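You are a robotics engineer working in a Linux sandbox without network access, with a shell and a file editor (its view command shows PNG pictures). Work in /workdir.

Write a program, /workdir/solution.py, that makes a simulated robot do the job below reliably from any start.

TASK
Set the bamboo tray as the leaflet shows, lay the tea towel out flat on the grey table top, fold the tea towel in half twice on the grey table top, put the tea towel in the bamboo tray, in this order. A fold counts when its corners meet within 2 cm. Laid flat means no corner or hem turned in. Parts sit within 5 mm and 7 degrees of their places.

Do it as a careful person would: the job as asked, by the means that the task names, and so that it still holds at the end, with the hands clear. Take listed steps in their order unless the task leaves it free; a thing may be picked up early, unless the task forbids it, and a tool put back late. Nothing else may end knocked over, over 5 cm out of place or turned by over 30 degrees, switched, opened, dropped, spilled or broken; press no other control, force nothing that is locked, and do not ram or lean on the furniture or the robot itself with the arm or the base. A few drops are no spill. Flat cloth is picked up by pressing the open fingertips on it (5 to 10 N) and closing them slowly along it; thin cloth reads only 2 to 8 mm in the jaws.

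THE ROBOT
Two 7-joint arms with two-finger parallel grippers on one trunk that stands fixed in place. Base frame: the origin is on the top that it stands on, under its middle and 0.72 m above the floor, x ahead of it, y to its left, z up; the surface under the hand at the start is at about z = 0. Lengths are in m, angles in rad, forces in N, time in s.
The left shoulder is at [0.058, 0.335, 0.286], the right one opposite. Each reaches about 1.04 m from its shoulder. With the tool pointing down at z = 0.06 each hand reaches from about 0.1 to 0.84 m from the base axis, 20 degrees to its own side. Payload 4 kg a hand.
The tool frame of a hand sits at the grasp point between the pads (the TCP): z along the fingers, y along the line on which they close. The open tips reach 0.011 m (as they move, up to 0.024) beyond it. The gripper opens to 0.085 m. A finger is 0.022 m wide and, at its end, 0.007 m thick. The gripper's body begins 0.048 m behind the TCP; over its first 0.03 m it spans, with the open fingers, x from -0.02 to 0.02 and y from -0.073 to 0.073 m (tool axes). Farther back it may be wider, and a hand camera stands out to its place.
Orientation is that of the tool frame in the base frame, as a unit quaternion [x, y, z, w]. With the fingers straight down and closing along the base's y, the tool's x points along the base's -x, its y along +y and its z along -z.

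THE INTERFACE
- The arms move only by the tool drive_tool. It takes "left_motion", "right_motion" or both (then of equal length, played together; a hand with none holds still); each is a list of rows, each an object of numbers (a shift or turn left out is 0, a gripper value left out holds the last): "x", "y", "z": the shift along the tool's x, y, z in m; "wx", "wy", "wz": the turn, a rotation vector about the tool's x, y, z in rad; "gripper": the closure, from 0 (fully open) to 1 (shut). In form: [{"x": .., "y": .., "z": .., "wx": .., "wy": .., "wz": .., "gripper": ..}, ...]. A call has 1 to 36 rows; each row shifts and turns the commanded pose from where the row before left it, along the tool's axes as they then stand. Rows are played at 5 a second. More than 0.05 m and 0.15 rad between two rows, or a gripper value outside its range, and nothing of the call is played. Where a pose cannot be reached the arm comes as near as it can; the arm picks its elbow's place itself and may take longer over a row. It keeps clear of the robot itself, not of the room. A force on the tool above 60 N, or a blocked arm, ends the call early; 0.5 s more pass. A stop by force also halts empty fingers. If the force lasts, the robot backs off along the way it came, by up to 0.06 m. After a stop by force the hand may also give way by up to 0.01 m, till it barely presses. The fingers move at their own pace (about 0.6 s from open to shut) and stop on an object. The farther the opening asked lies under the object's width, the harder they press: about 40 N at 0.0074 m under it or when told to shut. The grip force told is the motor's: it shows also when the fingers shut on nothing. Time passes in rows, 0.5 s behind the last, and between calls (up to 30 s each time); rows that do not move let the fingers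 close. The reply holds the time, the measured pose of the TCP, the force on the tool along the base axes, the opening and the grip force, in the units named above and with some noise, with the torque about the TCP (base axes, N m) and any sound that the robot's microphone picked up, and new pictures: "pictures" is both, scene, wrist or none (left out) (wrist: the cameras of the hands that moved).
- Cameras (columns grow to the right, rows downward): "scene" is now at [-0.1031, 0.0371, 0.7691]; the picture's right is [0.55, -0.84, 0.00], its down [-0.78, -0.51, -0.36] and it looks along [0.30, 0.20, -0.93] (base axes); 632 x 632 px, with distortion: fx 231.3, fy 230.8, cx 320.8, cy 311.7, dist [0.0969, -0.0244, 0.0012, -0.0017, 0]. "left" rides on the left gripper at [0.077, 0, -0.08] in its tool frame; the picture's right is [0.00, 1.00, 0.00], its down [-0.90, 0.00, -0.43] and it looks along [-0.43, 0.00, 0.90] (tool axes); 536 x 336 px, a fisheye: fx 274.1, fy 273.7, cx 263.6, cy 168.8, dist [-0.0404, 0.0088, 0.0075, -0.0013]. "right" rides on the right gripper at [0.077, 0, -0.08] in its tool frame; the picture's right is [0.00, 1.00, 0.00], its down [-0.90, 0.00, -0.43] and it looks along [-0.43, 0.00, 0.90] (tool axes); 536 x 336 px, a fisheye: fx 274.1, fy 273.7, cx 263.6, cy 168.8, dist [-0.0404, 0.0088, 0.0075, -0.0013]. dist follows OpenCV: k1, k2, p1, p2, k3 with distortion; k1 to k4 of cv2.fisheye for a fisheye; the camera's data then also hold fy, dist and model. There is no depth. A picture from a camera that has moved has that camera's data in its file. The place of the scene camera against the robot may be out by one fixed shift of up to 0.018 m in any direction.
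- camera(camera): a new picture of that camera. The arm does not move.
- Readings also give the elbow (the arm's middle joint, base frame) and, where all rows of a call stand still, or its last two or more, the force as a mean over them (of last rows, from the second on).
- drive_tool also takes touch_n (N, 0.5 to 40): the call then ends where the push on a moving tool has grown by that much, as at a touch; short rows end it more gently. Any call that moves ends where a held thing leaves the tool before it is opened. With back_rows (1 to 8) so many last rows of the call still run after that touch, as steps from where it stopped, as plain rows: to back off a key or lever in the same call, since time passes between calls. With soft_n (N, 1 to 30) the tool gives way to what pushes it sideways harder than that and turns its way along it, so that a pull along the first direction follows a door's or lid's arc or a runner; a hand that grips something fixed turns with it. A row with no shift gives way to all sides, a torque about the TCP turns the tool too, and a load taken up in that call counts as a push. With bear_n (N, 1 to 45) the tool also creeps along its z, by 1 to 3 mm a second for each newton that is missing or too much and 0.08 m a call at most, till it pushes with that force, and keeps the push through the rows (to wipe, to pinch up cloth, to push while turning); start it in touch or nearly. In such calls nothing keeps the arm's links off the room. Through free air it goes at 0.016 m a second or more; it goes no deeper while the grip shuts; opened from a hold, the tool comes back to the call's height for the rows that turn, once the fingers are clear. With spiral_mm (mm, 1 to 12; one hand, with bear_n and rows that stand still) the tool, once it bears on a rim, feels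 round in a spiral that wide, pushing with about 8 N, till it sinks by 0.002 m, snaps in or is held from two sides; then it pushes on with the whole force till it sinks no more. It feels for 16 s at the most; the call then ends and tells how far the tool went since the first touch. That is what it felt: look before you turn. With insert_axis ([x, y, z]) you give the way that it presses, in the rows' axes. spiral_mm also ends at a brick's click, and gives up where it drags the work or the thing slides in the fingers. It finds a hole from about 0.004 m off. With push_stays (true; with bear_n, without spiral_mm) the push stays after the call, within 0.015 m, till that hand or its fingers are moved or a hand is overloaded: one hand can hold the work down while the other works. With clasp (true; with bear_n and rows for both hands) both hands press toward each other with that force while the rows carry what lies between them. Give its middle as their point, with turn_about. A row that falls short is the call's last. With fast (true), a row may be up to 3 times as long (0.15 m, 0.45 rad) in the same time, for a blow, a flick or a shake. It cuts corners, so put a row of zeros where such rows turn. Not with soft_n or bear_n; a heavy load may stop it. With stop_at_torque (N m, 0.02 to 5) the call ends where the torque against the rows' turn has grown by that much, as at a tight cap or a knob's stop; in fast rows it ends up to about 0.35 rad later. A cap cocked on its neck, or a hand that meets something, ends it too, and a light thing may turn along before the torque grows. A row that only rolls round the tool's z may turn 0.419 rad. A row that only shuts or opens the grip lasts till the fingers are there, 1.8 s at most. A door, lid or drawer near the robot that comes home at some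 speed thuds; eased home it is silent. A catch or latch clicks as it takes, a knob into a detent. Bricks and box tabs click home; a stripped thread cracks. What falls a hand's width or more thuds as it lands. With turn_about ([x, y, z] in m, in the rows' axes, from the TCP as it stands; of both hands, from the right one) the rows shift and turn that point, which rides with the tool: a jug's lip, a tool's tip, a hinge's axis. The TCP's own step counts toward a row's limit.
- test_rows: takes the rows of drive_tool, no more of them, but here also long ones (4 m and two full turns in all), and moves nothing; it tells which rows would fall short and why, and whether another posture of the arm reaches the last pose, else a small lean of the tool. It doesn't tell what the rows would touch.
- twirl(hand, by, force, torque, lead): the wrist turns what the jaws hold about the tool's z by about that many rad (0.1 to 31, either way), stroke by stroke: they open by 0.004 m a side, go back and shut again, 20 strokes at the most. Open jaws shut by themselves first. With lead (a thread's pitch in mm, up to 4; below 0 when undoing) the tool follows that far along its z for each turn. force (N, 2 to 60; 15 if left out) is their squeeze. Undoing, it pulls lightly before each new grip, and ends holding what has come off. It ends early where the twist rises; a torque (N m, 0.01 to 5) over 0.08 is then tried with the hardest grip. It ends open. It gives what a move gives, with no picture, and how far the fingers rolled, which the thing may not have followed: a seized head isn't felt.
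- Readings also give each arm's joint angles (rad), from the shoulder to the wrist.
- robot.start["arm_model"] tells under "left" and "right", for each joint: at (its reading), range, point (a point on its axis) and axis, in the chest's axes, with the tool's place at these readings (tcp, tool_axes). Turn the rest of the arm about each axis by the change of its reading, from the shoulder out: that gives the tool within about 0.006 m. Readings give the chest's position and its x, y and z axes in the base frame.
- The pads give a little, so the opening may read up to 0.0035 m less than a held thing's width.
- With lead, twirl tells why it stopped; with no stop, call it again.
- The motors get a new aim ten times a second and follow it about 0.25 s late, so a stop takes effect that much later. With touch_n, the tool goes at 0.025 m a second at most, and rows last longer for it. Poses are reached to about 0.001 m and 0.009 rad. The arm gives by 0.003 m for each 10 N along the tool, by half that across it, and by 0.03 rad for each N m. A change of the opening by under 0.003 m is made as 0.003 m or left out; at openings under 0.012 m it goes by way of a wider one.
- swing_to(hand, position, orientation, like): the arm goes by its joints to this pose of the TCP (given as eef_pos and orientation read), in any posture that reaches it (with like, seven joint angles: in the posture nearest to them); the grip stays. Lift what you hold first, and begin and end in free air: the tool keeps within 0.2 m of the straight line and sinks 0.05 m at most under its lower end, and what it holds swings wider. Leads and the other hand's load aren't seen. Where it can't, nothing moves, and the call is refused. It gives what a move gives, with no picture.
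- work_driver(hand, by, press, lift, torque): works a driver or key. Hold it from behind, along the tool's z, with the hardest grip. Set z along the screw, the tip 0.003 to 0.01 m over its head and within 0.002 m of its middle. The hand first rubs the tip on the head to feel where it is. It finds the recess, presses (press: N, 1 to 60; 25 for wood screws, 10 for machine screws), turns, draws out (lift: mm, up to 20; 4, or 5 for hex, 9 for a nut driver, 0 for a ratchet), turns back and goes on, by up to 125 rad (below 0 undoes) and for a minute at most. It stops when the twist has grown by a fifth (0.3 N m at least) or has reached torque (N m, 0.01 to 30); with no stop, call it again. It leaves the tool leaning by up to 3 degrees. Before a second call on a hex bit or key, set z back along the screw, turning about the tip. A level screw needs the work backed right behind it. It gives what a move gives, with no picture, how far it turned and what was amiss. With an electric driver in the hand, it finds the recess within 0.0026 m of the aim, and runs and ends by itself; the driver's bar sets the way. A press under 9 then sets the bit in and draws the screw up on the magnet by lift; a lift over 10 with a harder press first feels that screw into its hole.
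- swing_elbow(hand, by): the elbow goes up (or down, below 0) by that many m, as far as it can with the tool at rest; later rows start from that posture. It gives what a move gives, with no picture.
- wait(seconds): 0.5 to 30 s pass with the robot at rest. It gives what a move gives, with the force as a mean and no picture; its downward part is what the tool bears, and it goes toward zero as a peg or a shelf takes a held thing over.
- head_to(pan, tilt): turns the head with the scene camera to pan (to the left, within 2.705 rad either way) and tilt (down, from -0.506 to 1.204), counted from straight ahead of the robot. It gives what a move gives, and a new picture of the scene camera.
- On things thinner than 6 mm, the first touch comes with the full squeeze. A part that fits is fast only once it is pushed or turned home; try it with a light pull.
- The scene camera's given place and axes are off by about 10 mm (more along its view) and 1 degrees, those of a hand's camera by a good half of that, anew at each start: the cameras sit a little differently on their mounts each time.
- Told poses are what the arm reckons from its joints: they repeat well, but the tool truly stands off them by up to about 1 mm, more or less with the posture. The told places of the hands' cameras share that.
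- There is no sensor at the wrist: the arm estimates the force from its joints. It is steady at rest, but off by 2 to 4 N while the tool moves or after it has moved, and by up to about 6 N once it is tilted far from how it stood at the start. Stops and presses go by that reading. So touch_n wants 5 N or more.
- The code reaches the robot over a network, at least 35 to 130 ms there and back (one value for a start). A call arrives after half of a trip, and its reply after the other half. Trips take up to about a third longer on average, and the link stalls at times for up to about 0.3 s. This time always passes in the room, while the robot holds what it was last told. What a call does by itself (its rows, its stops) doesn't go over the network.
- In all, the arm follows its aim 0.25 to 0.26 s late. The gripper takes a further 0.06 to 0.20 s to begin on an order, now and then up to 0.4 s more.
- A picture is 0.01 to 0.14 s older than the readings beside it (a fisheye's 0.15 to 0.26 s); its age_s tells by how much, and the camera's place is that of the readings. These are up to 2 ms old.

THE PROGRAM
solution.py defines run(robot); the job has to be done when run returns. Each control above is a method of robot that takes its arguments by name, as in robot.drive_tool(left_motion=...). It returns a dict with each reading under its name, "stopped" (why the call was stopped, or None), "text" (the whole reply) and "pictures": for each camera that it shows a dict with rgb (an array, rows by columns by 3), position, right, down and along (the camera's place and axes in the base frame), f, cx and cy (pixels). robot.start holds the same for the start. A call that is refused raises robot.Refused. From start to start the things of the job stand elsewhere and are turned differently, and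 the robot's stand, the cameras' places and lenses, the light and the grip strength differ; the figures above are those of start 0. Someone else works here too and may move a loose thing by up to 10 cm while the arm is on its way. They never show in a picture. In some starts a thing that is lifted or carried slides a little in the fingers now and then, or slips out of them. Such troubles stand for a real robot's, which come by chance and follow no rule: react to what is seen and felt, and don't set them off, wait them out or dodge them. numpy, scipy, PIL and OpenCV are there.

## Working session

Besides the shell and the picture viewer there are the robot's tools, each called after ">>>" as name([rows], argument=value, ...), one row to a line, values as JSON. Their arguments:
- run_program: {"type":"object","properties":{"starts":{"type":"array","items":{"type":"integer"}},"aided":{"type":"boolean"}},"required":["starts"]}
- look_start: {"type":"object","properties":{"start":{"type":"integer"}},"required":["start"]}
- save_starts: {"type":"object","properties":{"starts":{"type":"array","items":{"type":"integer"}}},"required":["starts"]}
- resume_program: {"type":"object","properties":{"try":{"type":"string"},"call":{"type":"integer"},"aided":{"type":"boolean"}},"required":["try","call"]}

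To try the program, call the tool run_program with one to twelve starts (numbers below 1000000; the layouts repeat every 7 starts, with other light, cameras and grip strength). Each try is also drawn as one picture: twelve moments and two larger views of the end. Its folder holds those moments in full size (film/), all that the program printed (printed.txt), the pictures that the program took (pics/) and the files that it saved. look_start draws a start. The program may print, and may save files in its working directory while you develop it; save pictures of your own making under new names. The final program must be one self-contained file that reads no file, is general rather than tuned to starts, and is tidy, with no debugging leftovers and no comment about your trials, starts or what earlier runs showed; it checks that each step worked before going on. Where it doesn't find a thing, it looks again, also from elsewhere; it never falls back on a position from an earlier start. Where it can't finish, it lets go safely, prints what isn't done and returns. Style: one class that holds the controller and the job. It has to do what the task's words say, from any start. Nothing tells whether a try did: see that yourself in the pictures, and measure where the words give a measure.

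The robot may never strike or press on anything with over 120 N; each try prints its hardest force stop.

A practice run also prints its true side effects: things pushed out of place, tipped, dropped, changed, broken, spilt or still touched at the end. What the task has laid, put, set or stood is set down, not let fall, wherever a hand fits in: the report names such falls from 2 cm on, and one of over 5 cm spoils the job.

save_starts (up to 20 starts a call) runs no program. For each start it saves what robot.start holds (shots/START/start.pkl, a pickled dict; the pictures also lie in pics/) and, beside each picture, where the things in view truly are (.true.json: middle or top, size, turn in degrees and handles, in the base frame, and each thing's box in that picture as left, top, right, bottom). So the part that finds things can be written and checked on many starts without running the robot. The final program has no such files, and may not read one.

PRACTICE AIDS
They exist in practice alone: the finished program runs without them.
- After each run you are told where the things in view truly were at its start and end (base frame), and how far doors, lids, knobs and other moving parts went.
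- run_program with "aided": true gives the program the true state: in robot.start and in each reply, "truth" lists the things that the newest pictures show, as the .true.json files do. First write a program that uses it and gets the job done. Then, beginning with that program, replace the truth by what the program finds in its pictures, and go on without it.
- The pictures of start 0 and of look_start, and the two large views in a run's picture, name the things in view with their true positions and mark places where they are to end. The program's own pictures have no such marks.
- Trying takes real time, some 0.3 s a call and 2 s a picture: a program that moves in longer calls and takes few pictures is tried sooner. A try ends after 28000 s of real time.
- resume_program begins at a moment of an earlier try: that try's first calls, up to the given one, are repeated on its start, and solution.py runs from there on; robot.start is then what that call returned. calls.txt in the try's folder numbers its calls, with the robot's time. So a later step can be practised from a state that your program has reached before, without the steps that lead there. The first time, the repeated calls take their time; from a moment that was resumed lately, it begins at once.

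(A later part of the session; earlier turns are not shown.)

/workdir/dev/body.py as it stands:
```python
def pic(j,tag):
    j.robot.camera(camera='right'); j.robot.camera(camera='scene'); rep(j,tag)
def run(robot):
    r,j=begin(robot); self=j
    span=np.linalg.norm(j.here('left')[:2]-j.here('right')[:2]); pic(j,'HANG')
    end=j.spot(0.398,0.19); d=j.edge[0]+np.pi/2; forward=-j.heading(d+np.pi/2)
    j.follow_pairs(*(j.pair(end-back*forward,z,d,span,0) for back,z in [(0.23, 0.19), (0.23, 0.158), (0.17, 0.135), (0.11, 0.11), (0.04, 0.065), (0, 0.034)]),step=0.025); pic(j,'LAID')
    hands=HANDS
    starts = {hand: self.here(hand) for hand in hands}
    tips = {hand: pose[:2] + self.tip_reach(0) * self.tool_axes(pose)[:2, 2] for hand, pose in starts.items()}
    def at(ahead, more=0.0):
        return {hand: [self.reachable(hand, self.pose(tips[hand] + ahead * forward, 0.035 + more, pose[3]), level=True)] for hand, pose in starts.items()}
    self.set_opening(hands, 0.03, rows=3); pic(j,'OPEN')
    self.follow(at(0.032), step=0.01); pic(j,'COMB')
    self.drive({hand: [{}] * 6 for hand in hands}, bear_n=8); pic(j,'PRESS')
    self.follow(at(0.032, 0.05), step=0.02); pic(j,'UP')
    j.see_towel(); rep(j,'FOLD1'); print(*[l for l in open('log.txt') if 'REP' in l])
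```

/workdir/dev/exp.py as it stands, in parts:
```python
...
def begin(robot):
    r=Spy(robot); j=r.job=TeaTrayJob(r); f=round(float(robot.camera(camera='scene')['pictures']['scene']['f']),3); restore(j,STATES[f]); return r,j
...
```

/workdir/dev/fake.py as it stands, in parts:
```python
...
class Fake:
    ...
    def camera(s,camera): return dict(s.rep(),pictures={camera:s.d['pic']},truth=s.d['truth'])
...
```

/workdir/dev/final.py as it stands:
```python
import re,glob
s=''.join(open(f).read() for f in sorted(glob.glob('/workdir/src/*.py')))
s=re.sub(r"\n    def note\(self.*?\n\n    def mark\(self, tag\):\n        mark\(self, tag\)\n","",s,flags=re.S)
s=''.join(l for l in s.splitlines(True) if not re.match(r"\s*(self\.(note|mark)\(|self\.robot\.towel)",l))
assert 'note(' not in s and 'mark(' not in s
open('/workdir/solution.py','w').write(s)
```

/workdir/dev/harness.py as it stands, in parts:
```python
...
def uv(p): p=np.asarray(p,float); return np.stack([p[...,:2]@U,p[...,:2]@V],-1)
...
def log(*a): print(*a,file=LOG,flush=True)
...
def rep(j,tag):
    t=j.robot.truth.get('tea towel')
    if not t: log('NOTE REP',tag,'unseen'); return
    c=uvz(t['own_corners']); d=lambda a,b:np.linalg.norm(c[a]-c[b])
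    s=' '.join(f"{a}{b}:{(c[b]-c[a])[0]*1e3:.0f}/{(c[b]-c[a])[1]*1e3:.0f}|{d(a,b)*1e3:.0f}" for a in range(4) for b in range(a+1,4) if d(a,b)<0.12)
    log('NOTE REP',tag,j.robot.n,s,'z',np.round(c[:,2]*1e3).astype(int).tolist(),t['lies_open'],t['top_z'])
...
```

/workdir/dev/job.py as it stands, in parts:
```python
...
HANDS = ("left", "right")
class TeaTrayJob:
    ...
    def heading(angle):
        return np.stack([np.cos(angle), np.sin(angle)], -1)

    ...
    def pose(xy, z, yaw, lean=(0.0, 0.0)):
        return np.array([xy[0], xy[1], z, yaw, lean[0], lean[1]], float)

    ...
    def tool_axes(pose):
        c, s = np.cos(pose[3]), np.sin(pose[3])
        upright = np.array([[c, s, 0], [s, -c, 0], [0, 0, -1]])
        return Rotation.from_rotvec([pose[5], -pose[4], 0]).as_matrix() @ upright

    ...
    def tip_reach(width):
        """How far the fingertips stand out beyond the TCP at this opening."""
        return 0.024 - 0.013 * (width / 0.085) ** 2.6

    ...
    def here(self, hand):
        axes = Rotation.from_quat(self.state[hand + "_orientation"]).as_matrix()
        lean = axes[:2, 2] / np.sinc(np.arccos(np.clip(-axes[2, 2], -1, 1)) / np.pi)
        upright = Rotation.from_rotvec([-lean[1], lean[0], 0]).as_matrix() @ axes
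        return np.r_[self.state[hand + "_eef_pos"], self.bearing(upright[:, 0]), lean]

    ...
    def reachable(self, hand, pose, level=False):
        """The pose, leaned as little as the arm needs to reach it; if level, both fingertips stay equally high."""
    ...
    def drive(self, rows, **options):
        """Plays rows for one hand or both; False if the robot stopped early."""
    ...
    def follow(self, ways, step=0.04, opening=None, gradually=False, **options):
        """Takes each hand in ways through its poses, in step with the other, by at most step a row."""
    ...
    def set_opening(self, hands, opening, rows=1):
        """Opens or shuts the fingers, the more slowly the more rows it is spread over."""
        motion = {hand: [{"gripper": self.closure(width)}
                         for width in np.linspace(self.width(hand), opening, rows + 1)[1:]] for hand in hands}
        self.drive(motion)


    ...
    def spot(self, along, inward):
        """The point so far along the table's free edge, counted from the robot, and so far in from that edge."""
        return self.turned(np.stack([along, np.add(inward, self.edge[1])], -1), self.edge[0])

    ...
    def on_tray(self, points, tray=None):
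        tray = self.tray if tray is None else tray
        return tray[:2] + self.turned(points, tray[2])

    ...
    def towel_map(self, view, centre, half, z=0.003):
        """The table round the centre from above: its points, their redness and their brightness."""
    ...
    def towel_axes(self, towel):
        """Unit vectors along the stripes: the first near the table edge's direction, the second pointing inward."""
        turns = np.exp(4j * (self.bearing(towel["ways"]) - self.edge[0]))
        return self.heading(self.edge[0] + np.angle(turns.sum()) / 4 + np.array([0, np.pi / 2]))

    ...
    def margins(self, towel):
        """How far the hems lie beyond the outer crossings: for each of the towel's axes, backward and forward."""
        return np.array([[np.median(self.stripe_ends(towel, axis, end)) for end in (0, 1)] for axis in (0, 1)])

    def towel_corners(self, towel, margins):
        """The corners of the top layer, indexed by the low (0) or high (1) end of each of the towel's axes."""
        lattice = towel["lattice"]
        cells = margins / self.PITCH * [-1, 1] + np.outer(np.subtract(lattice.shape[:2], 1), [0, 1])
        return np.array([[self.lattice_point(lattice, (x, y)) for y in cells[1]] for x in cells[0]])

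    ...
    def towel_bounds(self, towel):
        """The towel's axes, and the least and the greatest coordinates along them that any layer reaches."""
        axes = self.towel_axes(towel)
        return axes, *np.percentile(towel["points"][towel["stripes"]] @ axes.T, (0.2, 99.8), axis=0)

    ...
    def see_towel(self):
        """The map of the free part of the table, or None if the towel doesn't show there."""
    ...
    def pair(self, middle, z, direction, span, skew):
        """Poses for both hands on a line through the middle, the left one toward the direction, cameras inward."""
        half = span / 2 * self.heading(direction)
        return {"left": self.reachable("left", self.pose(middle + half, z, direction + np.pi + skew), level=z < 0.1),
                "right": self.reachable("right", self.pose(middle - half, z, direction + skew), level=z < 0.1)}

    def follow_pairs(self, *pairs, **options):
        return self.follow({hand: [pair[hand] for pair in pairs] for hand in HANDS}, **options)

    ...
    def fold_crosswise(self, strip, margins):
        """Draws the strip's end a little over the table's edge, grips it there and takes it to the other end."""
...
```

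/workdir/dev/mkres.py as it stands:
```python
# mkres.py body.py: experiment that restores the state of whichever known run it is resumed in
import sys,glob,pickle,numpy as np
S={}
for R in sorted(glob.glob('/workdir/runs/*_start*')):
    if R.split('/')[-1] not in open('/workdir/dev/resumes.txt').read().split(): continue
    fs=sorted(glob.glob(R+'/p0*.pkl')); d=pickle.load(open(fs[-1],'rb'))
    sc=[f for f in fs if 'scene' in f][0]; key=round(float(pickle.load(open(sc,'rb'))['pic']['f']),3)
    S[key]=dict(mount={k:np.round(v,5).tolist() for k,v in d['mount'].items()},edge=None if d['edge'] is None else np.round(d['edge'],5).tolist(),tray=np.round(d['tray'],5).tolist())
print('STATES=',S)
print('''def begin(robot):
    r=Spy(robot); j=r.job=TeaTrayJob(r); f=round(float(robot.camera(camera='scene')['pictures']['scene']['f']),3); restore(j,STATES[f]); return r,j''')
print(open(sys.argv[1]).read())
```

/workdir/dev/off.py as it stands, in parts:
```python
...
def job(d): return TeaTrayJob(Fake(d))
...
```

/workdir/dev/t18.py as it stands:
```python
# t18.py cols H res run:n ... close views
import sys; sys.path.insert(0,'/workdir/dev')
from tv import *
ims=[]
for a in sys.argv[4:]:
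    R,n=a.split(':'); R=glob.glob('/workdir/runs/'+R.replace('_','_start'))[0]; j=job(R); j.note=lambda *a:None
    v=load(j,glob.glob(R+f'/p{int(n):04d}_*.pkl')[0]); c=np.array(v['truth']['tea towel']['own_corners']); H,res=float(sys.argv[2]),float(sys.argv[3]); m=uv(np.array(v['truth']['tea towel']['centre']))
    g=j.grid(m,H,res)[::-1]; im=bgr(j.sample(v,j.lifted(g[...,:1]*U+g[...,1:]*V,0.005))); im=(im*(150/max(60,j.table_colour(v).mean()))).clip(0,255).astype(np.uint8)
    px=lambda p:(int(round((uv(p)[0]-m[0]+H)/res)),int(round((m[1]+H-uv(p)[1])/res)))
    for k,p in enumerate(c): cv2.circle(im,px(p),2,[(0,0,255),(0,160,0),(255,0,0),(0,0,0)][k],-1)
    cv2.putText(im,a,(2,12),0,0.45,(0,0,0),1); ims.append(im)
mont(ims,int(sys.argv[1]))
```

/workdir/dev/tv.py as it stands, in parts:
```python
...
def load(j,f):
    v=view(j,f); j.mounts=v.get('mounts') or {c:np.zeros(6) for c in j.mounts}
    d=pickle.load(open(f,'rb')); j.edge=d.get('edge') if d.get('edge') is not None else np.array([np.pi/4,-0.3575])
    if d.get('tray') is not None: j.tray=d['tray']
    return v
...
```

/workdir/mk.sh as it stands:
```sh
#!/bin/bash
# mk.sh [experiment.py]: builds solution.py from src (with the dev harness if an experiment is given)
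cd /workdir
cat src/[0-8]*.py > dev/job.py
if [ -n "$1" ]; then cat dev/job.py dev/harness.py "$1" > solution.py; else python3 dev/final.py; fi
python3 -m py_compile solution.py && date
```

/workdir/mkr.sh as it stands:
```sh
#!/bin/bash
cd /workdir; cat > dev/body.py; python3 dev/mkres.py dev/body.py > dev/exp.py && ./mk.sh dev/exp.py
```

View /workdir/v/a.png

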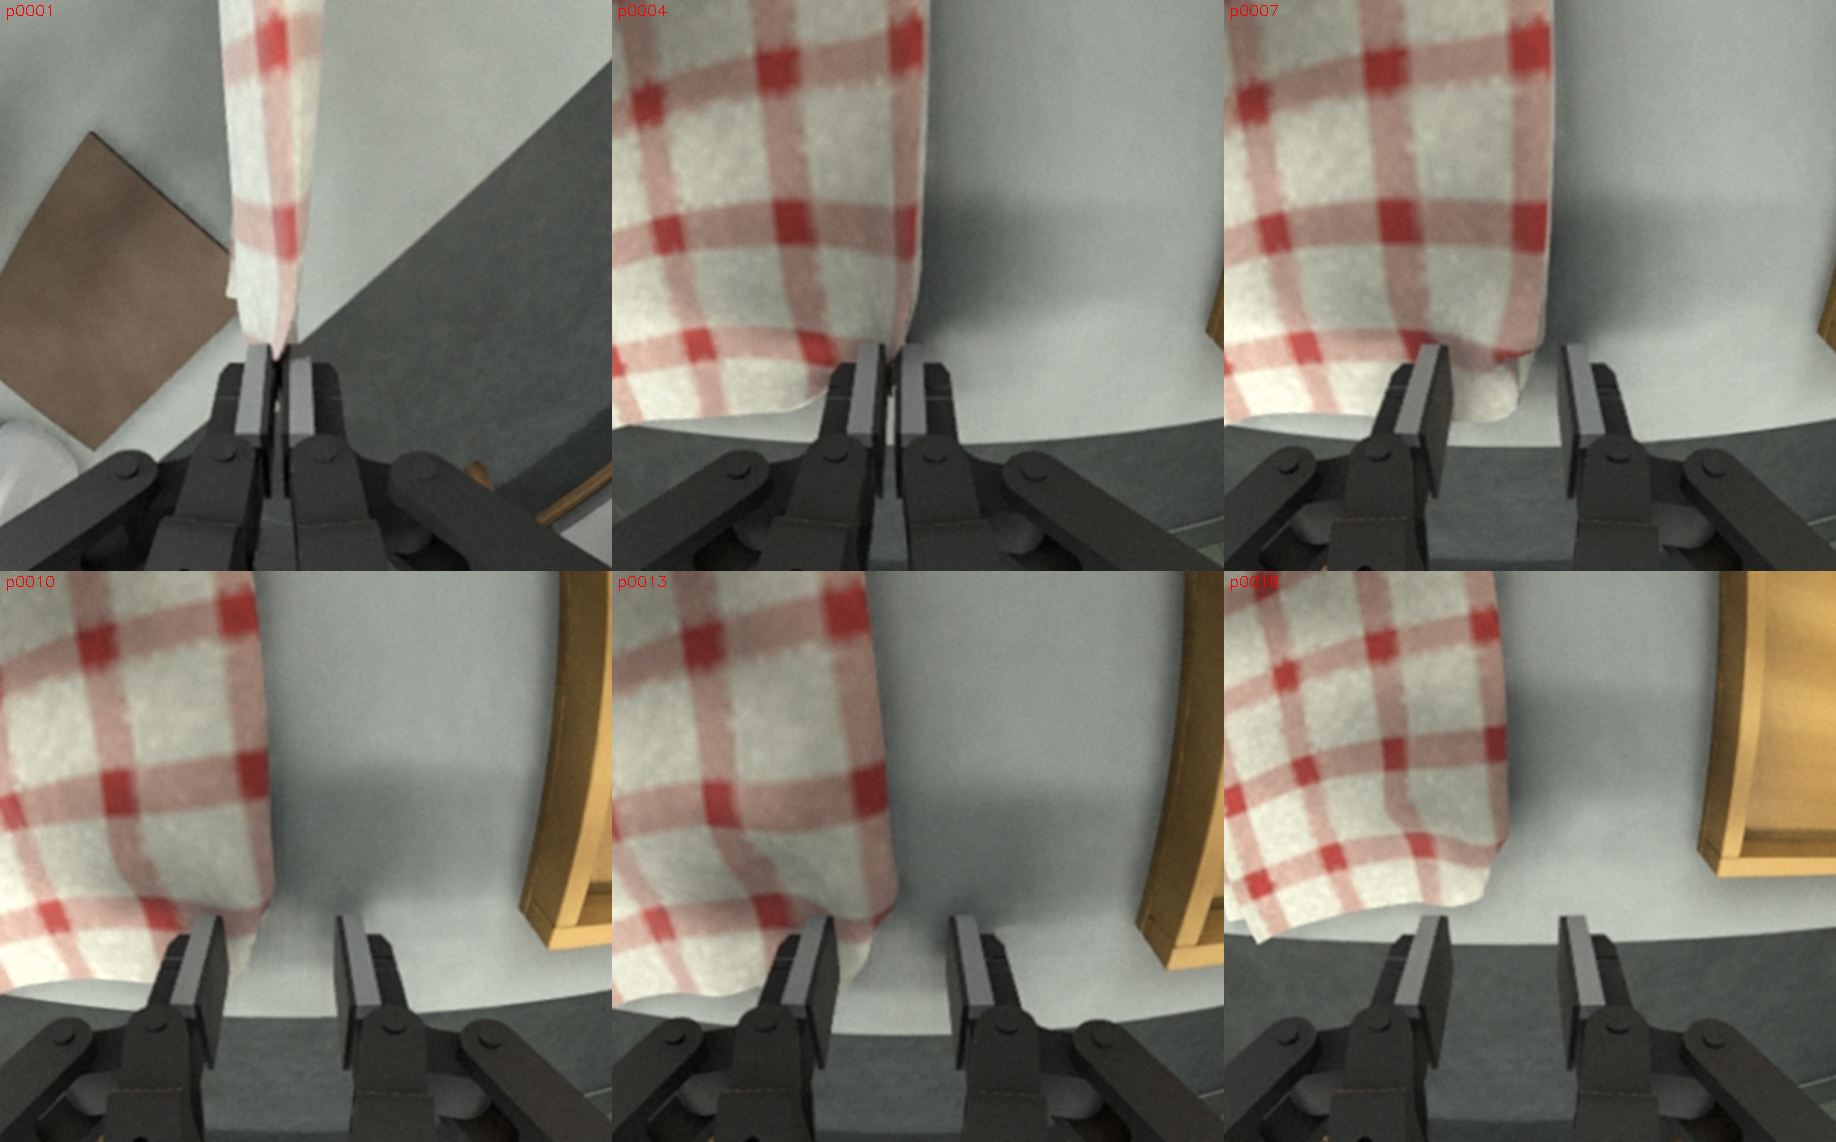

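```bash
cd /workdir && cat > dev/f1.py <<'E'
def pic(j,tag):
    j.robot.camera(camera='right'); j.robot.camera(camera='scene'); rep(j,tag)
def f1(j,ahead,more,press=True):
    self=j
    span=np.linalg.norm(j.here('left')[:2]-j.here('right')[:2])
    end=j.spot(0.398,0.19); d=j.edge[0]+np.pi/2; forward=-j.heading(d+np.pi/2)
    j.follow_pairs(*(j.pair(end-back*forward,z,d,span,0) for back,z in [(0.23, 0.19), (0.23, 0.158), (0.17, 0.135), (0.11, 0.11), (0.04, 0.065), (0, 0.034)]),step=0.025)
    hands=HANDS
    starts = {hand: self.here(hand) for hand in hands}
    tips = {hand: pose[:2] + self.tip_reach(0) * self.tool_axes(pose)[:2, 2] for hand, pose in starts.items()}
    def at(ahead, more=0.0):
        return {hand: [self.reachable(hand, self.pose(tips[hand] + ahead * forward, 0.035 + more, pose[3]), level=True)] for hand, pose in starts.items()}
    self.set_opening(hands, 0.03, rows=3)
    self.follow(at(0,more), step=0.01)
    if press:
        self.follow(at(ahead,more), step=0.01); pic(j,'COMB')
        self.follow(at(ahead), step=0.01)
        self.drive({hand: [{}] * 6 for hand in hands}, bear_n=8); pic(j,'PRESS')
    self.follow(at(ahead, 0.05), step=0.02); pic(j,'UP')
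def rest(j,M=np.array([[0.014,0.026],[0.026,0.014]])):
    s=j.see_towel(); rep(j,'FOLD1'); j.fold_crosswise(s,M); p=j.see_towel(); rep(j,'FOLD2'); print(*[l for l in open('log.txt') if 'REP' in l])
E
(cat dev/f1.py; cat <<'E'
def run(robot):
    r,j=begin(robot); f1(j,0.014,0.018); rest(j)
E
) | ./mkr.sh
```

```text
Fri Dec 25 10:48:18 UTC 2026
```

>>> resume_program(try="062_start118", call=267, aided=true)

```text
start 118: the program ran to its end; ended at 564 s after 46 calls; force stops 0; side effects: none; picture: runs/064_start118/film.png
truly, at the start (base frame, m): brewing cup middle [0.402, 0.113, 0.037], turned 34.0 degrees; steel infuser middle [0.27, 0.023, 0.032], turned 34.0 degrees; china lid middle [0.391, 0.006, 0.021], turned 34.0 degrees; tasting bowl middle [0.316, -0.045, 0.027], turned 34.0 degrees; sample jar middle [0.458, 0.048, 0.032], turned 34.0 degrees; sand timer middle [0.333, 0.072, 0.042], turned 34.0 degrees; tea towel middle [0.588, 0.655, 0.017], its own corners [[0.648, 0.542, 0.001], [0.746, 0.611, 0.001], [0.558, 0.821, 0.001], [0.446, 0.727, 0.001]], 43% lying open; grey table top top [0.235, 0.289, 0.0], turned -135.0 degrees; bamboo tray top [0.589, 0.309, 0.006], turned 45.0 degrees; short parts board middle [0.359, 0.035, 0.003], turned 34.0 degrees; tasting leaflet middle [0.206, 0.612, 0.133], turned 45.0 degrees; bamboo tray middle [0.56, 0.338, 0.012], turned 45.0 degrees
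truly, at the end (base frame, m): brewing cup middle [0.413, 0.354, 0.037], turned 62.0 degrees; steel infuser middle [0.412, 0.354, 0.052], turned 83.0 degrees; china lid middle [0.413, 0.354, 0.086], turned 59.0 degrees; tasting bowl middle [0.468, 0.41, 0.027], turned 63.0 degrees; sample jar middle [0.517, 0.459, 0.032], turned 63.0 degrees; sand timer middle [0.555, 0.495, 0.042], turned 62.0 degrees; tea towel middle [0.32, 0.164, 0.006], its own corners [[0.219, 0.178, 0.007], [0.215, 0.181, 0.004], [0.21, 0.174, 0.003], [0.218, 0.179, 0.001]], 27% lying open; grey table top top [0.235, 0.289, 0.0], turned -135.0 degrees; bamboo tray top [0.589, 0.309, 0.006], turned 45.0 degrees; bamboo tray middle [0.56, 0.338, 0.012], turned 45.0 degrees; tasting leaflet middle [0.206, 0.612, 0.133], turned 45.0 degrees
NOTE REP COMB 6 01:5/-4|13 23:6/-1|12 z [2, 14, 12, 1] 0.52 0.021
 NOTE REP PRESS 10 01:-1/0|13 23:6/-1|12 z [1, 14, 12, 1] 0.51 0.019
 NOTE REP UP 13 01:-1/0|12 23:6/-1|12 z [2, 14, 12, 1] 0.51 0.019
 NOTE REP FOLD1 18 01:-1/0|12 23:6/-1|12 z [2, 14, 12, 1] 0.51 0.019
 NOTE REP FOLD2 45 01:-1/5|6 02:-9/4|11 03:0/1|6 12:-8/-1|9 13:1/-4|5 23:9/-2|10 z [7, 4, 3, 1] 0.27 0.037
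```

```bash
cd /workdir && (cat dev/f1.py; cat <<'E'
def run(robot):
    r,j=begin(robot); f1(j,0.0,0.018,False); rest(j)
E
) | ./mkr.sh
```

```text
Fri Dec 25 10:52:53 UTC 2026
```

>>> resume_program(try="062_start118", call=267, aided=true)

```text
start 118: the program ran to its end; ended at 559 s after 39 calls; force stops 0; side effects: none; picture: runs/065_start118/film.png
truly, at the start (base frame, m): brewing cup middle [0.402, 0.113, 0.037], turned 34.0 degrees; steel infuser middle [0.27, 0.023, 0.032], turned 34.0 degrees; china lid middle [0.391, 0.006, 0.021], turned 34.0 degrees; tasting bowl middle [0.316, -0.045, 0.027], turned 34.0 degrees; sample jar middle [0.458, 0.048, 0.032], turned 34.0 degrees; sand timer middle [0.333, 0.072, 0.042], turned 34.0 degrees; tea towel middle [0.588, 0.655, 0.017], its own corners [[0.648, 0.542, 0.001], [0.746, 0.611, 0.001], [0.558, 0.821, 0.001], [0.446, 0.727, 0.001]], 43% lying open; grey table top top [0.235, 0.289, 0.0], turned -135.0 degrees; bamboo tray top [0.589, 0.309, 0.006], turned 45.0 degrees; short parts board middle [0.359, 0.035, 0.003], turned 34.0 degrees; tasting leaflet middle [0.206, 0.612, 0.133], turned 45.0 degrees; bamboo tray middle [0.56, 0.338, 0.012], turned 45.0 degrees
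truly, at the end (base frame, m): brewing cup middle [0.413, 0.354, 0.037], turned 62.0 degrees; steel infuser middle [0.412, 0.354, 0.052], turned 83.0 degrees; china lid middle [0.413, 0.354, 0.086], turned 59.0 degrees; tasting bowl middle [0.468, 0.41, 0.027], turned 63.0 degrees; sample jar middle [0.517, 0.459, 0.032], turned 63.0 degrees; sand timer middle [0.555, 0.495, 0.042], turned 62.0 degrees; tea towel middle [0.321, 0.171, 0.006], its own corners [[0.219, 0.186, 0.005], [0.215, 0.193, 0.003], [0.212, 0.185, 0.003], [0.218, 0.19, 0.001]], 27% lying open; grey table top top [0.235, 0.289, 0.0], turned -135.0 degrees; bamboo tray top [0.589, 0.309, 0.006], turned 45.0 degrees; bamboo tray middle [0.56, 0.338, 0.012], turned 45.0 degrees; tasting leaflet middle [0.206, 0.612, 0.133], turned 45.0 degrees
NOTE REP UP 6 01:5/-4|13 23:4/-1|12 z [2, 14, 12, 1] 0.51 0.023
 NOTE REP FOLD1 11 01:5/-4|13 23:4/-1|12 z [2, 14, 12, 1] 0.51 0.023
 NOTE REP FOLD2 38 01:2/8|8 02:-6/4|7 03:2/4|6 12:-8/-4|9 13:0/-4|5 23:8/-1|8 z [5, 3, 3, 1] 0.27 0.036
```

```bash
cd /workdir; python3 dev/t18.py 4 0.2 0.001 064_118:18 064_118:45 065_118:11 065_118:38 062_110:296 062_110:323 062_113:277 062_113:304
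```

```text
(no output)
```

View /workdir/v/a.png

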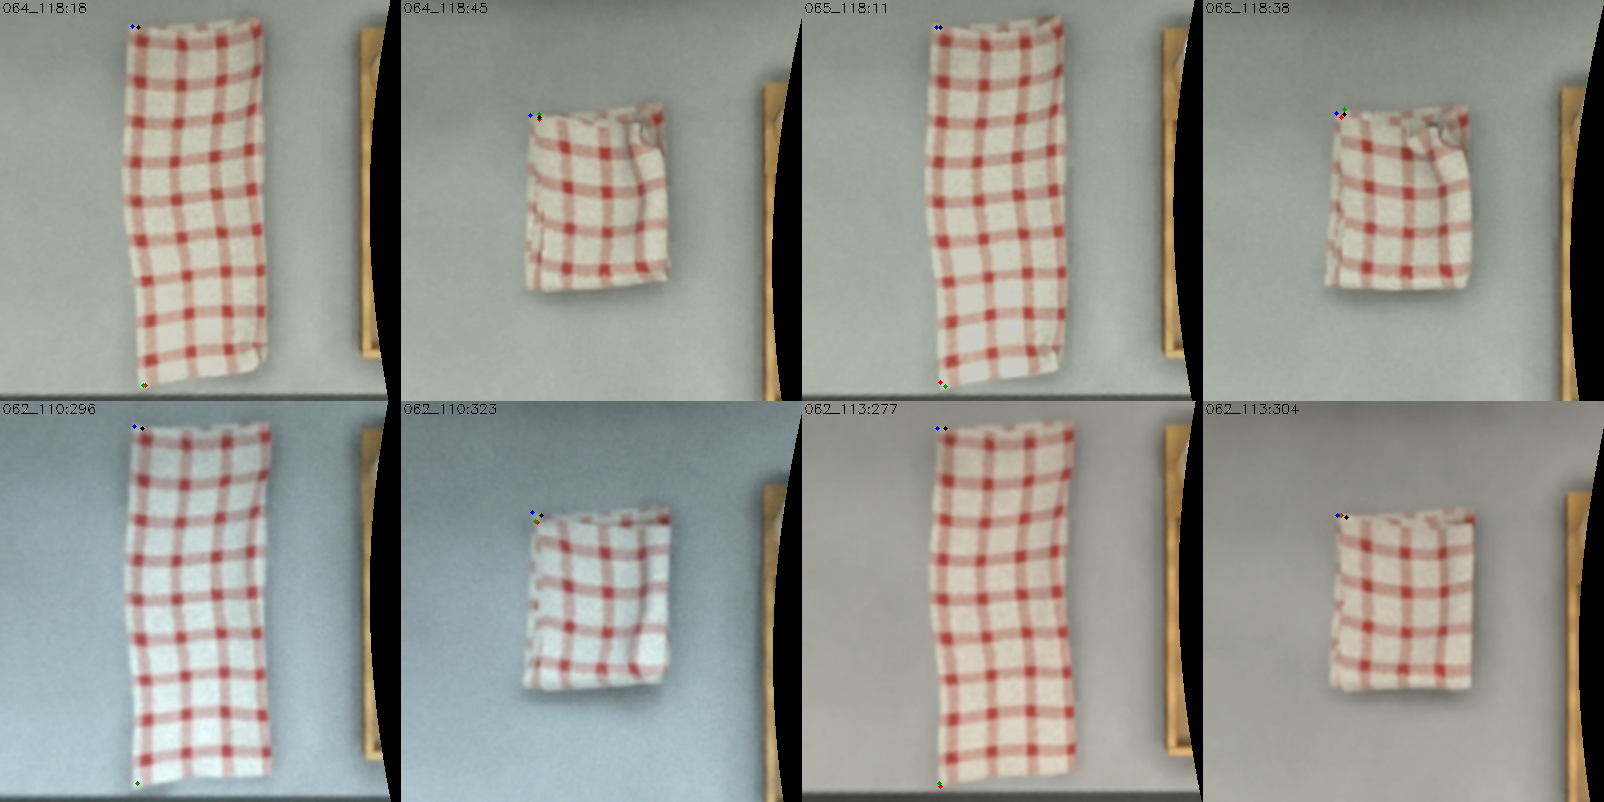

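```bash
cd /workdir && cat dev/t19.py; cat > dev/t24.py <<'E'
import sys,re; sys.path.insert(0,'/workdir/dev')
from tv import *
I=lambda a:' '.join('%3d'%round(x*1e3) for x in np.ravel(a))
def outer(j,t,ends):
    ways=j.towel_axes(t)*(2*np.array(ends)-1)[:,None]; p=t['points'][t['stripes']]@ways.T
    near=np.linalg.norm(p-p[p.sum(1).argmax()],axis=1)<0.06
    return ways,np.percentile(p[near],99,axis=0)
D=[]
for R in sorted(sum((glob.glob(f'/workdir/runs/{b}_*') for b in sys.argv[1:]),[])):
    j=job(R); j.note=lambda *a:None
    for l in open(R+'/log.txt'):
        m=re.match(r'NOTE REP (FLAT|FOLD1|FOLD2|IRON2|STOWED) (\d+)',l)
        if not m: continue
        tag=m.group(1); v=load(j,glob.glob(R+f'/p{int(m.group(2)):04d}_*.pkl')[0]); c=np.array(v['truth']['tea towel']['own_corners'])
        t=j.towel_map(v,j.on_tray(j.RECESS),0.24,0.012) if tag=='STOWED' else j.towel_map(v,j.spot(0.31,0.2),0.34)
        if tag=='FLAT':
            (near,far),(back,front)=j.margins(t); u=uv(c); o=np.argsort(u[:,0]); nl,nt=o[:2][np.argsort(u[o[:2],1])]; fl,ft=o[2:][np.argsort(u[o[2:],1])]; continue
        if t is None or min(t['lattice'].shape[:2])<3: continue
        jobs={'FOLD1':[((0,0),(front,near),nt,[nt,nl]),((0,1),(front,far),ft,[ft,fl])],'STOWED':[((0,0),(near,back),nl,[0,1,2,3])]}.get(tag,[((0,1),(back,near),nl,[0,1,2,3])])
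        for ends,mg,top,grp in jobs:
            T=j.towel_corners(t,np.array([[mg[0]]*2,[mg[1]]*2]))[ends]; ways,O=outer(j,t,ends); gap=(O-ways@T+0.012)%0.04-0.012
            P=c[grp,:2]@ways.T; d=max(np.linalg.norm(c[a]-c[b]) for a in grp for b in grp); _,lo,hi=j.towel_bounds(t)
            size=hi-lo-{'FOLD1':(0.14,0.36),'STOWED':(0.18,0.14)}.get(tag,(0.14,0.18))
            D.append((tag,d,f"{R[-12:]} {m.group(2)} {tag:6} {ends} d{I([d])} seen{I(gap)} |{I([np.hypot(*gap.clip(0))])} true{I(P.max(0)-ways@c[top,:2])} hid{I(ways@c[top,:2]-P.min(0))} Oerr{I(O-P.max(0))} size{I(size)} z{I(c[grp,2])} {t['lattice'].shape[:2]}"))
for k in ('FOLD1','FOLD2|IRON2','STOWED'):
    for tag,d,s in sorted(D,key=lambda x:x[1]):
        if tag in k and (k!='FOLD1' or d>0.012): print(s)
E
./mk.sh >/dev/null; python3 dev/t24.py 058 062
```

```text
import sys,re; sys.path.insert(0,'/workdir/dev')
from tv import *
from multiprocessing import Pool
I=lambda a:np.round(np.nan_to_num(np.asarray(a),nan=0.999)*1e3).astype(int).tolist()
def one(R):
    j=job(R); j.note=lambda *a:None; out=[]
    for l in open(R+'/log.txt'):
        m=re.match(r'NOTE REP (FLAT|FOLD2|STOWED) (\d+)',l)
        if not m: continue
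        tag=m.group(1)
        v=load(j,R+f'/p{int(m.group(2)):04d}_right.pkl'); c=np.array(v['truth']['tea towel']['own_corners'])
        t=j.towel_map(v,j.spot(0.31,0.2),0.34) if tag!='STOWED' else j.towel_map(v,j.on_tray(j.RECESS),0.24,0.012)
        if t is None: continue
        L=t['lattice']
        if tag=='FLAT': mm=j.margins(t); mm=np.where(mm>mm[:,::-1],0.026,0.014); continue
        if min(L.shape[:2])<2: out.append(f'{R[-7:]} {tag} small'); continue
        ax,lo,hi=j.towel_bounds(t); d=max(np.linalg.norm(a-b) for a in c for b in c); d2=max(np.linalg.norm((a-b)[:2]) for a in c for b in c)
        ends=(0,1) if tag=='FOLD2' else (0,0); mg=(mm[1,0],mm[0,0]) if tag=='FOLD2' else (mm[0,0],mm[1,0])
        M=np.array([[mg[0]]*2,[mg[1]]*2]); T=j.towel_corners(t,M)[ends]; s=ax*(2*np.array(ends)-1)[:,None]
        o=np.argsort(-c[:,2])
        out.append(f"{R[-7:]} {tag[:5]} {L.shape[:2]} {np.isfinite(L[...,0]).sum()} d {I(d)}/{I(d2)} size {I(hi-lo)} out {I(s@(j.outer_corner(t,ends)-T))} ends {[I(j.stripe_ends(t,a,ends[a])[-ends[1-a]]-mg[a]) for a in (0,1)]} own {[I(j.stripe_ends(t,a,1-ends[a])[-ends[1-a]]+mg[a]+0.04*(L.shape[a]-1)) for a in (0,1)]} true {I((c[o,:2]-T)@s.T)}".replace(', ',','))
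    return out
if __name__=='__main__':
    L=sum(Pool(4).map(one,sorted(sum((glob.glob(f'/workdir/runs/{b}*') for b in sys.argv[1:]),[]))),[])
    for l in sorted(L,key=lambda l:l.split()[1]): print(l)
/058_start98 297 FOLD1  (0, 1) d 12 seen  3  -3 |  3 true  0   0 hid  3   4 Oerr  9  -2 size  6  -8 z 12   1 (4, 9)
058_start106 278 FOLD1  (0, 1) d 12 seen  3  -4 |  3 true  0   0 hid  4   3 Oerr  6  -2 size  8 -10 z 12   1 (4, 9)
058_start103 294 FOLD1  (0, 0) d 13 seen -2  -4 |  0 true  0   0 hid  4   1 Oerr  4   1 size 10  -3 z 17   5 (4, 9)
062_start118 277 FOLD1  (0, 1) d 13 seen  1  -4 |  1 true  0   1 hid  4   0 Oerr  8  -4 size 14  -8 z 13   1 (4, 9)
/058_start98 297 FOLD1  (0, 0) d 13 seen -2  -5 |  0 true  0   5 hid  8   0 Oerr  1  -9 size  6  -8 z 11   2 (4, 9)
062_start121 388 FOLD1  (0, 0) d 13 seen -1  -2 |  0 true  0   0 hid  3   9 Oerr  1  -3 size  7  -6 z 16   7 (3, 9)
058_start103 294 FOLD1  (0, 1) d 13 seen  0   2 |  2 true  0   7 hid 12   0 Oerr  3  -4 size 10  -3 z  3   5 (4, 9)
062_start111 311 FOLD1  (0, 0) d 13 seen -4  -6 |  0 true  0   0 hid  1   8 Oerr  1  -5 size 10  -6 z 12   1 (4, 9)
058_start101 481 FOLD1  (0, 0) d 14 seen -2  -5 |  0 true  0   0 hid  2   9 Oerr  5  -2 size  3  -4 z 16   6 (3, 9)
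062_start115 432 FOLD1  (0, 0) d 14 seen -4  -5 |  0 true  1   1 hid  0   0 Oerr  4   2 size  9  -6 z 15   1 (4, 9)
/058_start99 279 FOLD1  (0, 1) d 14 seen  1  -5 |  1 true  0   0 hid  6   2 Oerr  6  -2 size 10  -8 z 14   1 (4, 9)
062_start115 432 FOLD1  (0, 1) d 14 seen  0   3 |  3 true  0   8 hid  6   0 Oerr  6  -3 size  9  -6 z 17   7 (4, 9)
/058_start98 621 FOLD1  (0, 0) d 16 seen -4  -4 |  0 true  0   6 hid  5   0 Oerr -1  -1 size  9  -8 z 17   3 (4, 9)
058_start105 560 FOLD1  (0, 1) d 17 seen -2  -5 |  0 true  0   0 hid  5  16 Oerr  0  -4 size 10  -7 z  1   1 (4, 9)
058_start104 285 FOLD1  (0, 0) d 17 seen -3  -5 |  0 true  0   6 hid 12   0 Oerr  0  -8 size  7 -10 z 10   1 (4, 9)
062_start117 299 FOLD1  (0, 1) d 17 seen -3  -2 |  0 true  0   9 hid  2   0 Oerr  5   0 size  4  -6 z 20   6 (3, 9)
062_start114 278 FOLD1  (0, 1) d 18 seen  2  -5 |  2 true  7   2 hid  0   0 Oerr  7  -2 size  9  -7 z 18   1 (4, 9)
058_start107 495 FOLD1  (0, 1) d 19 seen  0   2 |  2 true  0  11 hid  8   0 Oerr  5  -4 size  8  -7 z 16   3 (4, 9)
058_start102 410 FOLD1  (0, 0) d 19 seen -4  -5 |  0 true  6   0 hid  0   2 Oerr -2  -4 size 10  -6 z 19   1 (4, 9)
062_start121 388 FOLD1  (0, 1) d 19 seen -2   3 |  3 true  0  13 hid  1   0 Oerr  2  -5 size  7  -6 z 18   4 (3, 9)
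058_start109 655 FOLD1  (0, 1) d 20 seen  0  10 | 10 true  0  18 hid  4   0 Oerr  6  -7 size 15   2 z 14   6 (4, 9)
058_start109 655 FOLD1  (0, 0) d 21 seen  7  -3 |  7 true 13   0 hid  0  16 Oerr -3   2 size 15   2 z  5   1 (4, 9)
058_start105 472 FOLD1  (0, 1) d 22 seen 19  -2 | 19 true 21   0 hid  0   8 Oerr  5  -5 size  2  -8 z  4   6 (3, 9)
058_start108 538 FOLD1  (0, 1) d 24 seen -3  -2 |  0 true  3   0 hid  0  23 Oerr -5  -2 size  8 -12 z  7   1 (4, 9)
062_start118 277 FOLD1  (0, 0) d 26 seen 12  -4 | 12 true 23   0 hid  0   6 Oerr -4  -2 size 14  -8 z 14   3 (4, 9)
058_start105 560 FOLD1  (0, 0) d 59 seen  1  -3 |  1 true  0  15 hid 57   0 Oerr  1 -12 size 10  -7 z  1   1 (4, 9)
058_start108 538 FOLD1  (0, 0) d 73 seen  5  -3 |  5 true  0   0 hid 71  16 Oerr  5  -1 size  8 -12 z  8   2 (4, 9)
058_start106 304 FOLD2  (0, 1) d  7 seen -5  -8 |  0 true  1   2 hid  5   2 Oerr -4 -11 size -2  -6 z  6   4   3   1 (3, 4)
/058_start98 659 IRON2  (0, 1) d  8 seen  1   0 |  1 true  5   8 hid  2   0 Oerr -3  -9 size  2   0 z  5   5   4   3 (3, 4)
062_start113 304 FOLD2  (0, 1) d  9 seen -3  -6 |  0 true  4   0 hid  5   2 Oerr -5  -7 size -1  -1 z  7   5   1   1 (3, 4)
062_start112 373 FOLD2  (0, 1) d  9 seen  1  -5 |  1 true  8   2 hid  0   2 Oerr -3  -7 size  1   3 z  7   4   3   1 (3, 4)
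058_start106 312 IRON2  (0, 1) d  9 seen -6  -9 |  0 true  0   2 hid  8   2 Oerr -5 -12 size -2  -6 z  6   4   2   1 (3, 4)
058_start109 303 FOLD2  (0, 1) d 10 seen -2   7 |  7 true  0   6 hid  7   0 Oerr  0  -2 size  3   0 z  6   4   3   1 (3, 4)
058_start102 444 IRON2  (0, 1) d 11 seen -3  12 | 12 true  4  10 hid  3   0 Oerr -4   3 size -1   1 z  6   6   4   3 (3, 4)
062_start114 305 FOLD2  (0, 1) d 11 seen  9   5 | 10 true  7   3 hid  0   1 Oerr  3   1 size  1   3 z 11  10   9   1 (3, 4)
062_start116 306 FOLD2  (0, 1) d 11 seen  5  -7 |  5 true  8   3 hid  0   1 Oerr -1 -12 size  2  -2 z 10   4   3   1 (3, 4)
058_start102 436 FOLD2  (0, 1) d 12 seen  1  13 | 13 true  4  10 hid  3   0 Oerr -1   3 size  1   2 z  9   6   4   3 (3, 4)
058_start109 311 IRON2  (0, 1) d 12 seen -4   4 |  4 true  0   7 hid  8   0 Oerr -2  -4 size  2  -2 z  5   4   3   1 (3, 4)
/058_start98 335 IRON2  (0, 1) d 12 seen  3   8 |  8 true  6   8 hid  1   3 Oerr -1   1 size -1   5 z  6   5   4   1 (3, 4)
058_start105 303 FOLD2  (0, 1) d 12 seen -1  -5 |  0 true  8   6 hid  0   0 Oerr -3 -10 size -3  -1 z 12  11   7   1 (3, 4)
062_start110 323 FOLD2  (0, 1) d 12 seen -2  -4 |  0 true  6  10 hid  3   0 Oerr -8  -7 size -2  -1 z  7   5   2   1 (3, 4)
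062_start111 338 FOLD2  (0, 1) d 13 seen  0   9 |  9 true  8   8 hid  0   0 Oerr -4   3 size  1  -2 z 12   7   4   3 (3, 4)
058_start105 315 IRON2  (0, 1) d 13 seen -4   6 |  6 true  0  10 hid  8   0 Oerr  3  -3 size  2  -1 z  8   7   6   1 (3, 4)
/058_start98 323 FOLD2  (0, 1) d 14 seen 11   5 | 12 true 12   6 hid  0   5 Oerr  0  -2 size -2   3 z  7   5   6   1 (3, 4)
058_start109 478 IRON2  (0, 1) d 14 seen 10  -1 | 10 true  9   8 hid  0   0 Oerr -1  -8 size  7   2 z  1   1  10  11 (4, 5)
058_start101 311 IRON2  (0, 1) d 14 seen  1  13 | 13 true  2  12 hid  6   0 Oerr  0  -2 size  4   4 z  8   4   2   1 (4, 5)
062_start117 326 FOLD2  (0, 1) d 16 seen  3   0 |  3 true 11   8 hid  0   6 Oerr -1  -4 size  4   3 z  6  11   1   6 (4, 4)
058_start109 470 FOLD2  (0, 1) d 16 seen 12  -2 | 12 true 10   8 hid  0   0 Oerr  0  -7 size  7   2 z  1   1  14  13 (4, 5)
058_start101 303 FOLD2  (0, 1) d 16 seen  1  15 | 15 true  5  12 hid  3   0 Oerr -1   0 size  3   7 z 12   4   2   1 (4, 5)
/058_start99 305 FOLD2  (0, 1) d 17 seen  3   2 |  4 true  6   6 hid  2   4 Oerr -1 -10 size  3  -4 z 17   8   3   1 (3, 4)
062_start119 304 FOLD2  (0, 1) d 17 seen  8  -4 |  8 true  9   6 hid  0   0 Oerr  0  -8 size  2   0 z 15   6   2   1 (3, 4)
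058_start102 650 FOLD2  (0, 1) d 17 seen  0  22 | 22 true  7  14 hid  0   0 Oerr-12   5 size -2   4 z 14  14   6   9 (4, 5)
058_start107 328 IRON2  (0, 1) d 17 seen -6   8 |  8 true  1  14 hid  5   0 Oerr -4  -4 size  6   2 z 10  11   3   2 (3, 4)
058_start107 320 FOLD2  (0, 1) d 17 seen -3   2 |  2 true  3  13 hid  2   0 Oerr -3 -11 size  5   3 z 12  12   2   2 (3, 4)
058_start101 524 IRON2  (0, 1) d 17 seen -1   6 |  6 true  0  14 hid  9   0 Oerr  0  -6 size  6   1 z  4   3   7   9 (4, 5)
/058_start98 647 FOLD2  (0, 1) d 18 seen  8   1 |  8 true 12   8 hid  4   0 Oerr  0  -3 size -3   0 z 17   4   6   4 (3, 4)
058_start101 516 FOLD2  (0, 1) d 19 seen  2   8 |  8 true  3  17 hid  6   0 Oerr  0  -5 size  5   0 z  4   4   9  11 (4, 5)
058_start104 562 IRON2  (0, 1) d 19 seen -6   3 |  3 true  0  19 hid  7   0 Oerr -3  -9 size -2   2 z  6   7   1   2 (4, 4)
062_start120 361 FOLD2  (0, 1) d 21 seen  3  -1 |  3 true  9   7 hid  0  12 Oerr  1  -5 size  5   3 z  5  13   1   1 (4, 4)
058_start108 315 IRON2  (0, 1) d 21 seen  1  13 | 13 true  2  17 hid  1   0 Oerr  0  -4 size  7   5 z 13   6   1   1 (3, 4)
058_start108 303 FOLD2  (0, 1) d 21 seen  5   9 | 10 true  9  13 hid  0   3 Oerr -2  -3 size -3   6 z 17   7   2   1 (3, 4)
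058_start107 521 FOLD2  (0, 1) d 23 seen  2  17 | 17 true  3  21 hid  6   0 Oerr -2  -2 size  0   4 z 11  14   4   3 (3, 4)
/058_start99 317 IRON2  (0, 1) d 24 seen 13  -7 | 13 true 15   0 hid  0  19 Oerr -3  -8 size -1  -5 z  8   5   3   1 (3, 4)
062_start121 415 FOLD2  (0, 1) d 24 seen  5  22 | 22 true  8  21 hid  0   0 Oerr -8  -2 size  0   5 z  9  14   3  10 (4, 5)
058_start104 554 FOLD2  (0, 1) d 26 seen -6   5 |  5 true  1  25 hid  5   0 Oerr -9 -11 size -1  -2 z  6   8   1   2 (4, 4)
062_start118 305 FOLD2  (0, 1) d 26 seen -6  11 | 11 true  0  17 hid 24   0 Oerr -3  -7 size  7   1 z  1   5   4   1 (4, 5)
062_start115 459 FOLD2  (0, 1) d 26 seen -1  16 | 16 true  9  17 hid  4   0 Oerr -5  -1 size  5   2 z 21   6   8   1 (3, 4)
058_start107 533 IRON2  (0, 1) d 28 seen -3  19 | 19 true  0  25 hid 12   0 Oerr -2  -3 size  8   2 z  8  12   4   3 (3, 4)
058_start105 595 FOLD2  (0, 1) d 64 seen 16  -8 | 16 true 62   0 hid  0  25 Oerr -3  -9 size 14   0 z  1   2  20  12 (3, 5)
058_start105 607 IRON2  (0, 1) d 70 seen 21  -9 | 21 true 69   0 hid  0  27 Oerr -5 -11 size 17   2 z  1   2  18   6 (3, 5)
/058_start98 492 FOLD2  (0, 1) d 71 seen 10  15 | 18 true 16  69 hid  2   0 Oerr -5  -1 size  8 -17 z  1   2  16  10 (3, 3)
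/058_start98 504 IRON2  (0, 1) d108 seen 16   4 | 16 true 51  96 hid  0   0 Oerr -2  -2 size 22 -17 z  1   2   7   5 (4, 4)
058_start109 681 FOLD2  (0, 1) d183 seen -4   0 |  0 true  0 100 hid154   0 Oerr -5 -104 size106  33 z  1   4  14   5 (4, 3)
058_start109 693 IRON2  (0, 1) d189 seen -6   2 |  2 true  0  97 hid162   0 Oerr -7 -100 size116  29 z  1   4  13   6 (5, 4)
062_start112 403 STOWED (0, 0) d  8 seen  2  -4 |  2 true  6   3 hid  0   4 Oerr -6  -6 size -3  -3 z 11  10   9   7 (4, 3)
062_start116 336 STOWED (0, 0) d  9 seen  4  -4 |  4 true  8   4 hid  0   2 Oerr -6  -5 size -3  -4 z 12  10   9   7 (4, 3)
062_start113 334 STOWED (0, 0) d 10 seen -2  -5 |  0 true  4   0 hid  0   8 Oerr -9  -4 size -5  -5 z 12  10   7   7 (4, 3)
062_start114 335 STOWED (0, 0) d 11 seen 10   2 | 10 true  7   2 hid  0   5 Oerr  1  -2 size -1  -2 z 16  13  12   7 (4, 3)
062_start110 353 STOWED (0, 0) d 12 seen  5  -1 |  5 true 11   2 hid  0   6 Oerr -4  -4 size -4   0 z 13  11   9   7 (4, 3)
/058_start98 689 STOWED (0, 0) d 13 seen  6  -4 |  6 true 11   0 hid  0   5 Oerr -5  -4 size -7  -2 z 11  10   9   7 (4, 3)
/058_start99 347 STOWED (0, 0) d 13 seen -6   1 |  1 true  0   4 hid 10   4 Oerr -9  -3 size-12  -4 z 14  11   9   7 (4, 3)
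062_start117 356 STOWED (0, 0) d 14 seen  5  -3 |  5 true 11   8 hid  0   0 Oerr -3  -9 size  3  -3 z 12  19   7  11 (4, 4)
062_start120 391 STOWED (0, 0) d 14 seen  0  -2 |  0 true  7   8 hid  7   0 Oerr -5  -9 size  1  -2 z  7  16   7   7 (4, 4)
062_start119 334 STOWED (0, 0) d 14 seen  5   2 |  5 true 10   4 hid  0   4 Oerr -6  -5 size -3  -3 z 17  11   8   7 (4, 3)
058_start106 342 STOWED (0, 0) d 15 seen  2  -6 |  2 true  8   0 hid  0  14 Oerr -7  -6 size -8  -2 z 11  10   8   7 (4, 3)
062_start111 368 STOWED (0, 0) d 16 seen  6  -5 |  6 true 13   0 hid  0   5 Oerr -5  -4 size -5  -7 z 15  14   8   7 (4, 3)
058_start105 345 STOWED (0, 0) d 18 seen  9  -6 |  9 true 12   0 hid  0  13 Oerr -3  -2 size -4   0 z 14  11  10   7 (5, 4)
058_start109 341 STOWED (0, 0) d 18 seen 11  -7 | 11 true 12   0 hid  0  12 Oerr -4  -3 size  0   4 z 12  10   9   7 (5, 4)
058_start101 554 STOWED (0, 0) d 19 seen  6  -4 |  6 true 17   0 hid  0   8 Oerr -9  -2 size -2   0 z  9   8  13  15 (5, 4)
058_start107 358 STOWED (0, 0) d 22 seen 11  -8 | 11 true 17   0 hid  0  11 Oerr -6  -6 size  0   3 z 15  17   9   7 (5, 4)
058_start104 592 STOWED (0, 0) d 23 seen  6  -7 |  6 true 23   0 hid  0  11 Oerr-11  -7 size -2  -7 z 12  14   7   7 (4, 4)
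062_start121 445 STOWED (0, 0) d 27 seen 21   3 | 21 true 26   7 hid  0   0 Oerr -5  -9 size  5  -4 z 17  19  11  17 (5, 4)
062_start115 489 STOWED (0, 0) d 31 seen 13  -5 | 13 true 24   0 hid  0   8 Oerr -8  -1 size -2   0 z 26  13  12   7 (4, 3)
062_start118 335 STOWED (0, 0) d 52 seen 18  -7 | 18 true 25   0 hid 27  26 Oerr -5  -4 size -1   4 z  7  10   9   7 (5, 4)
```

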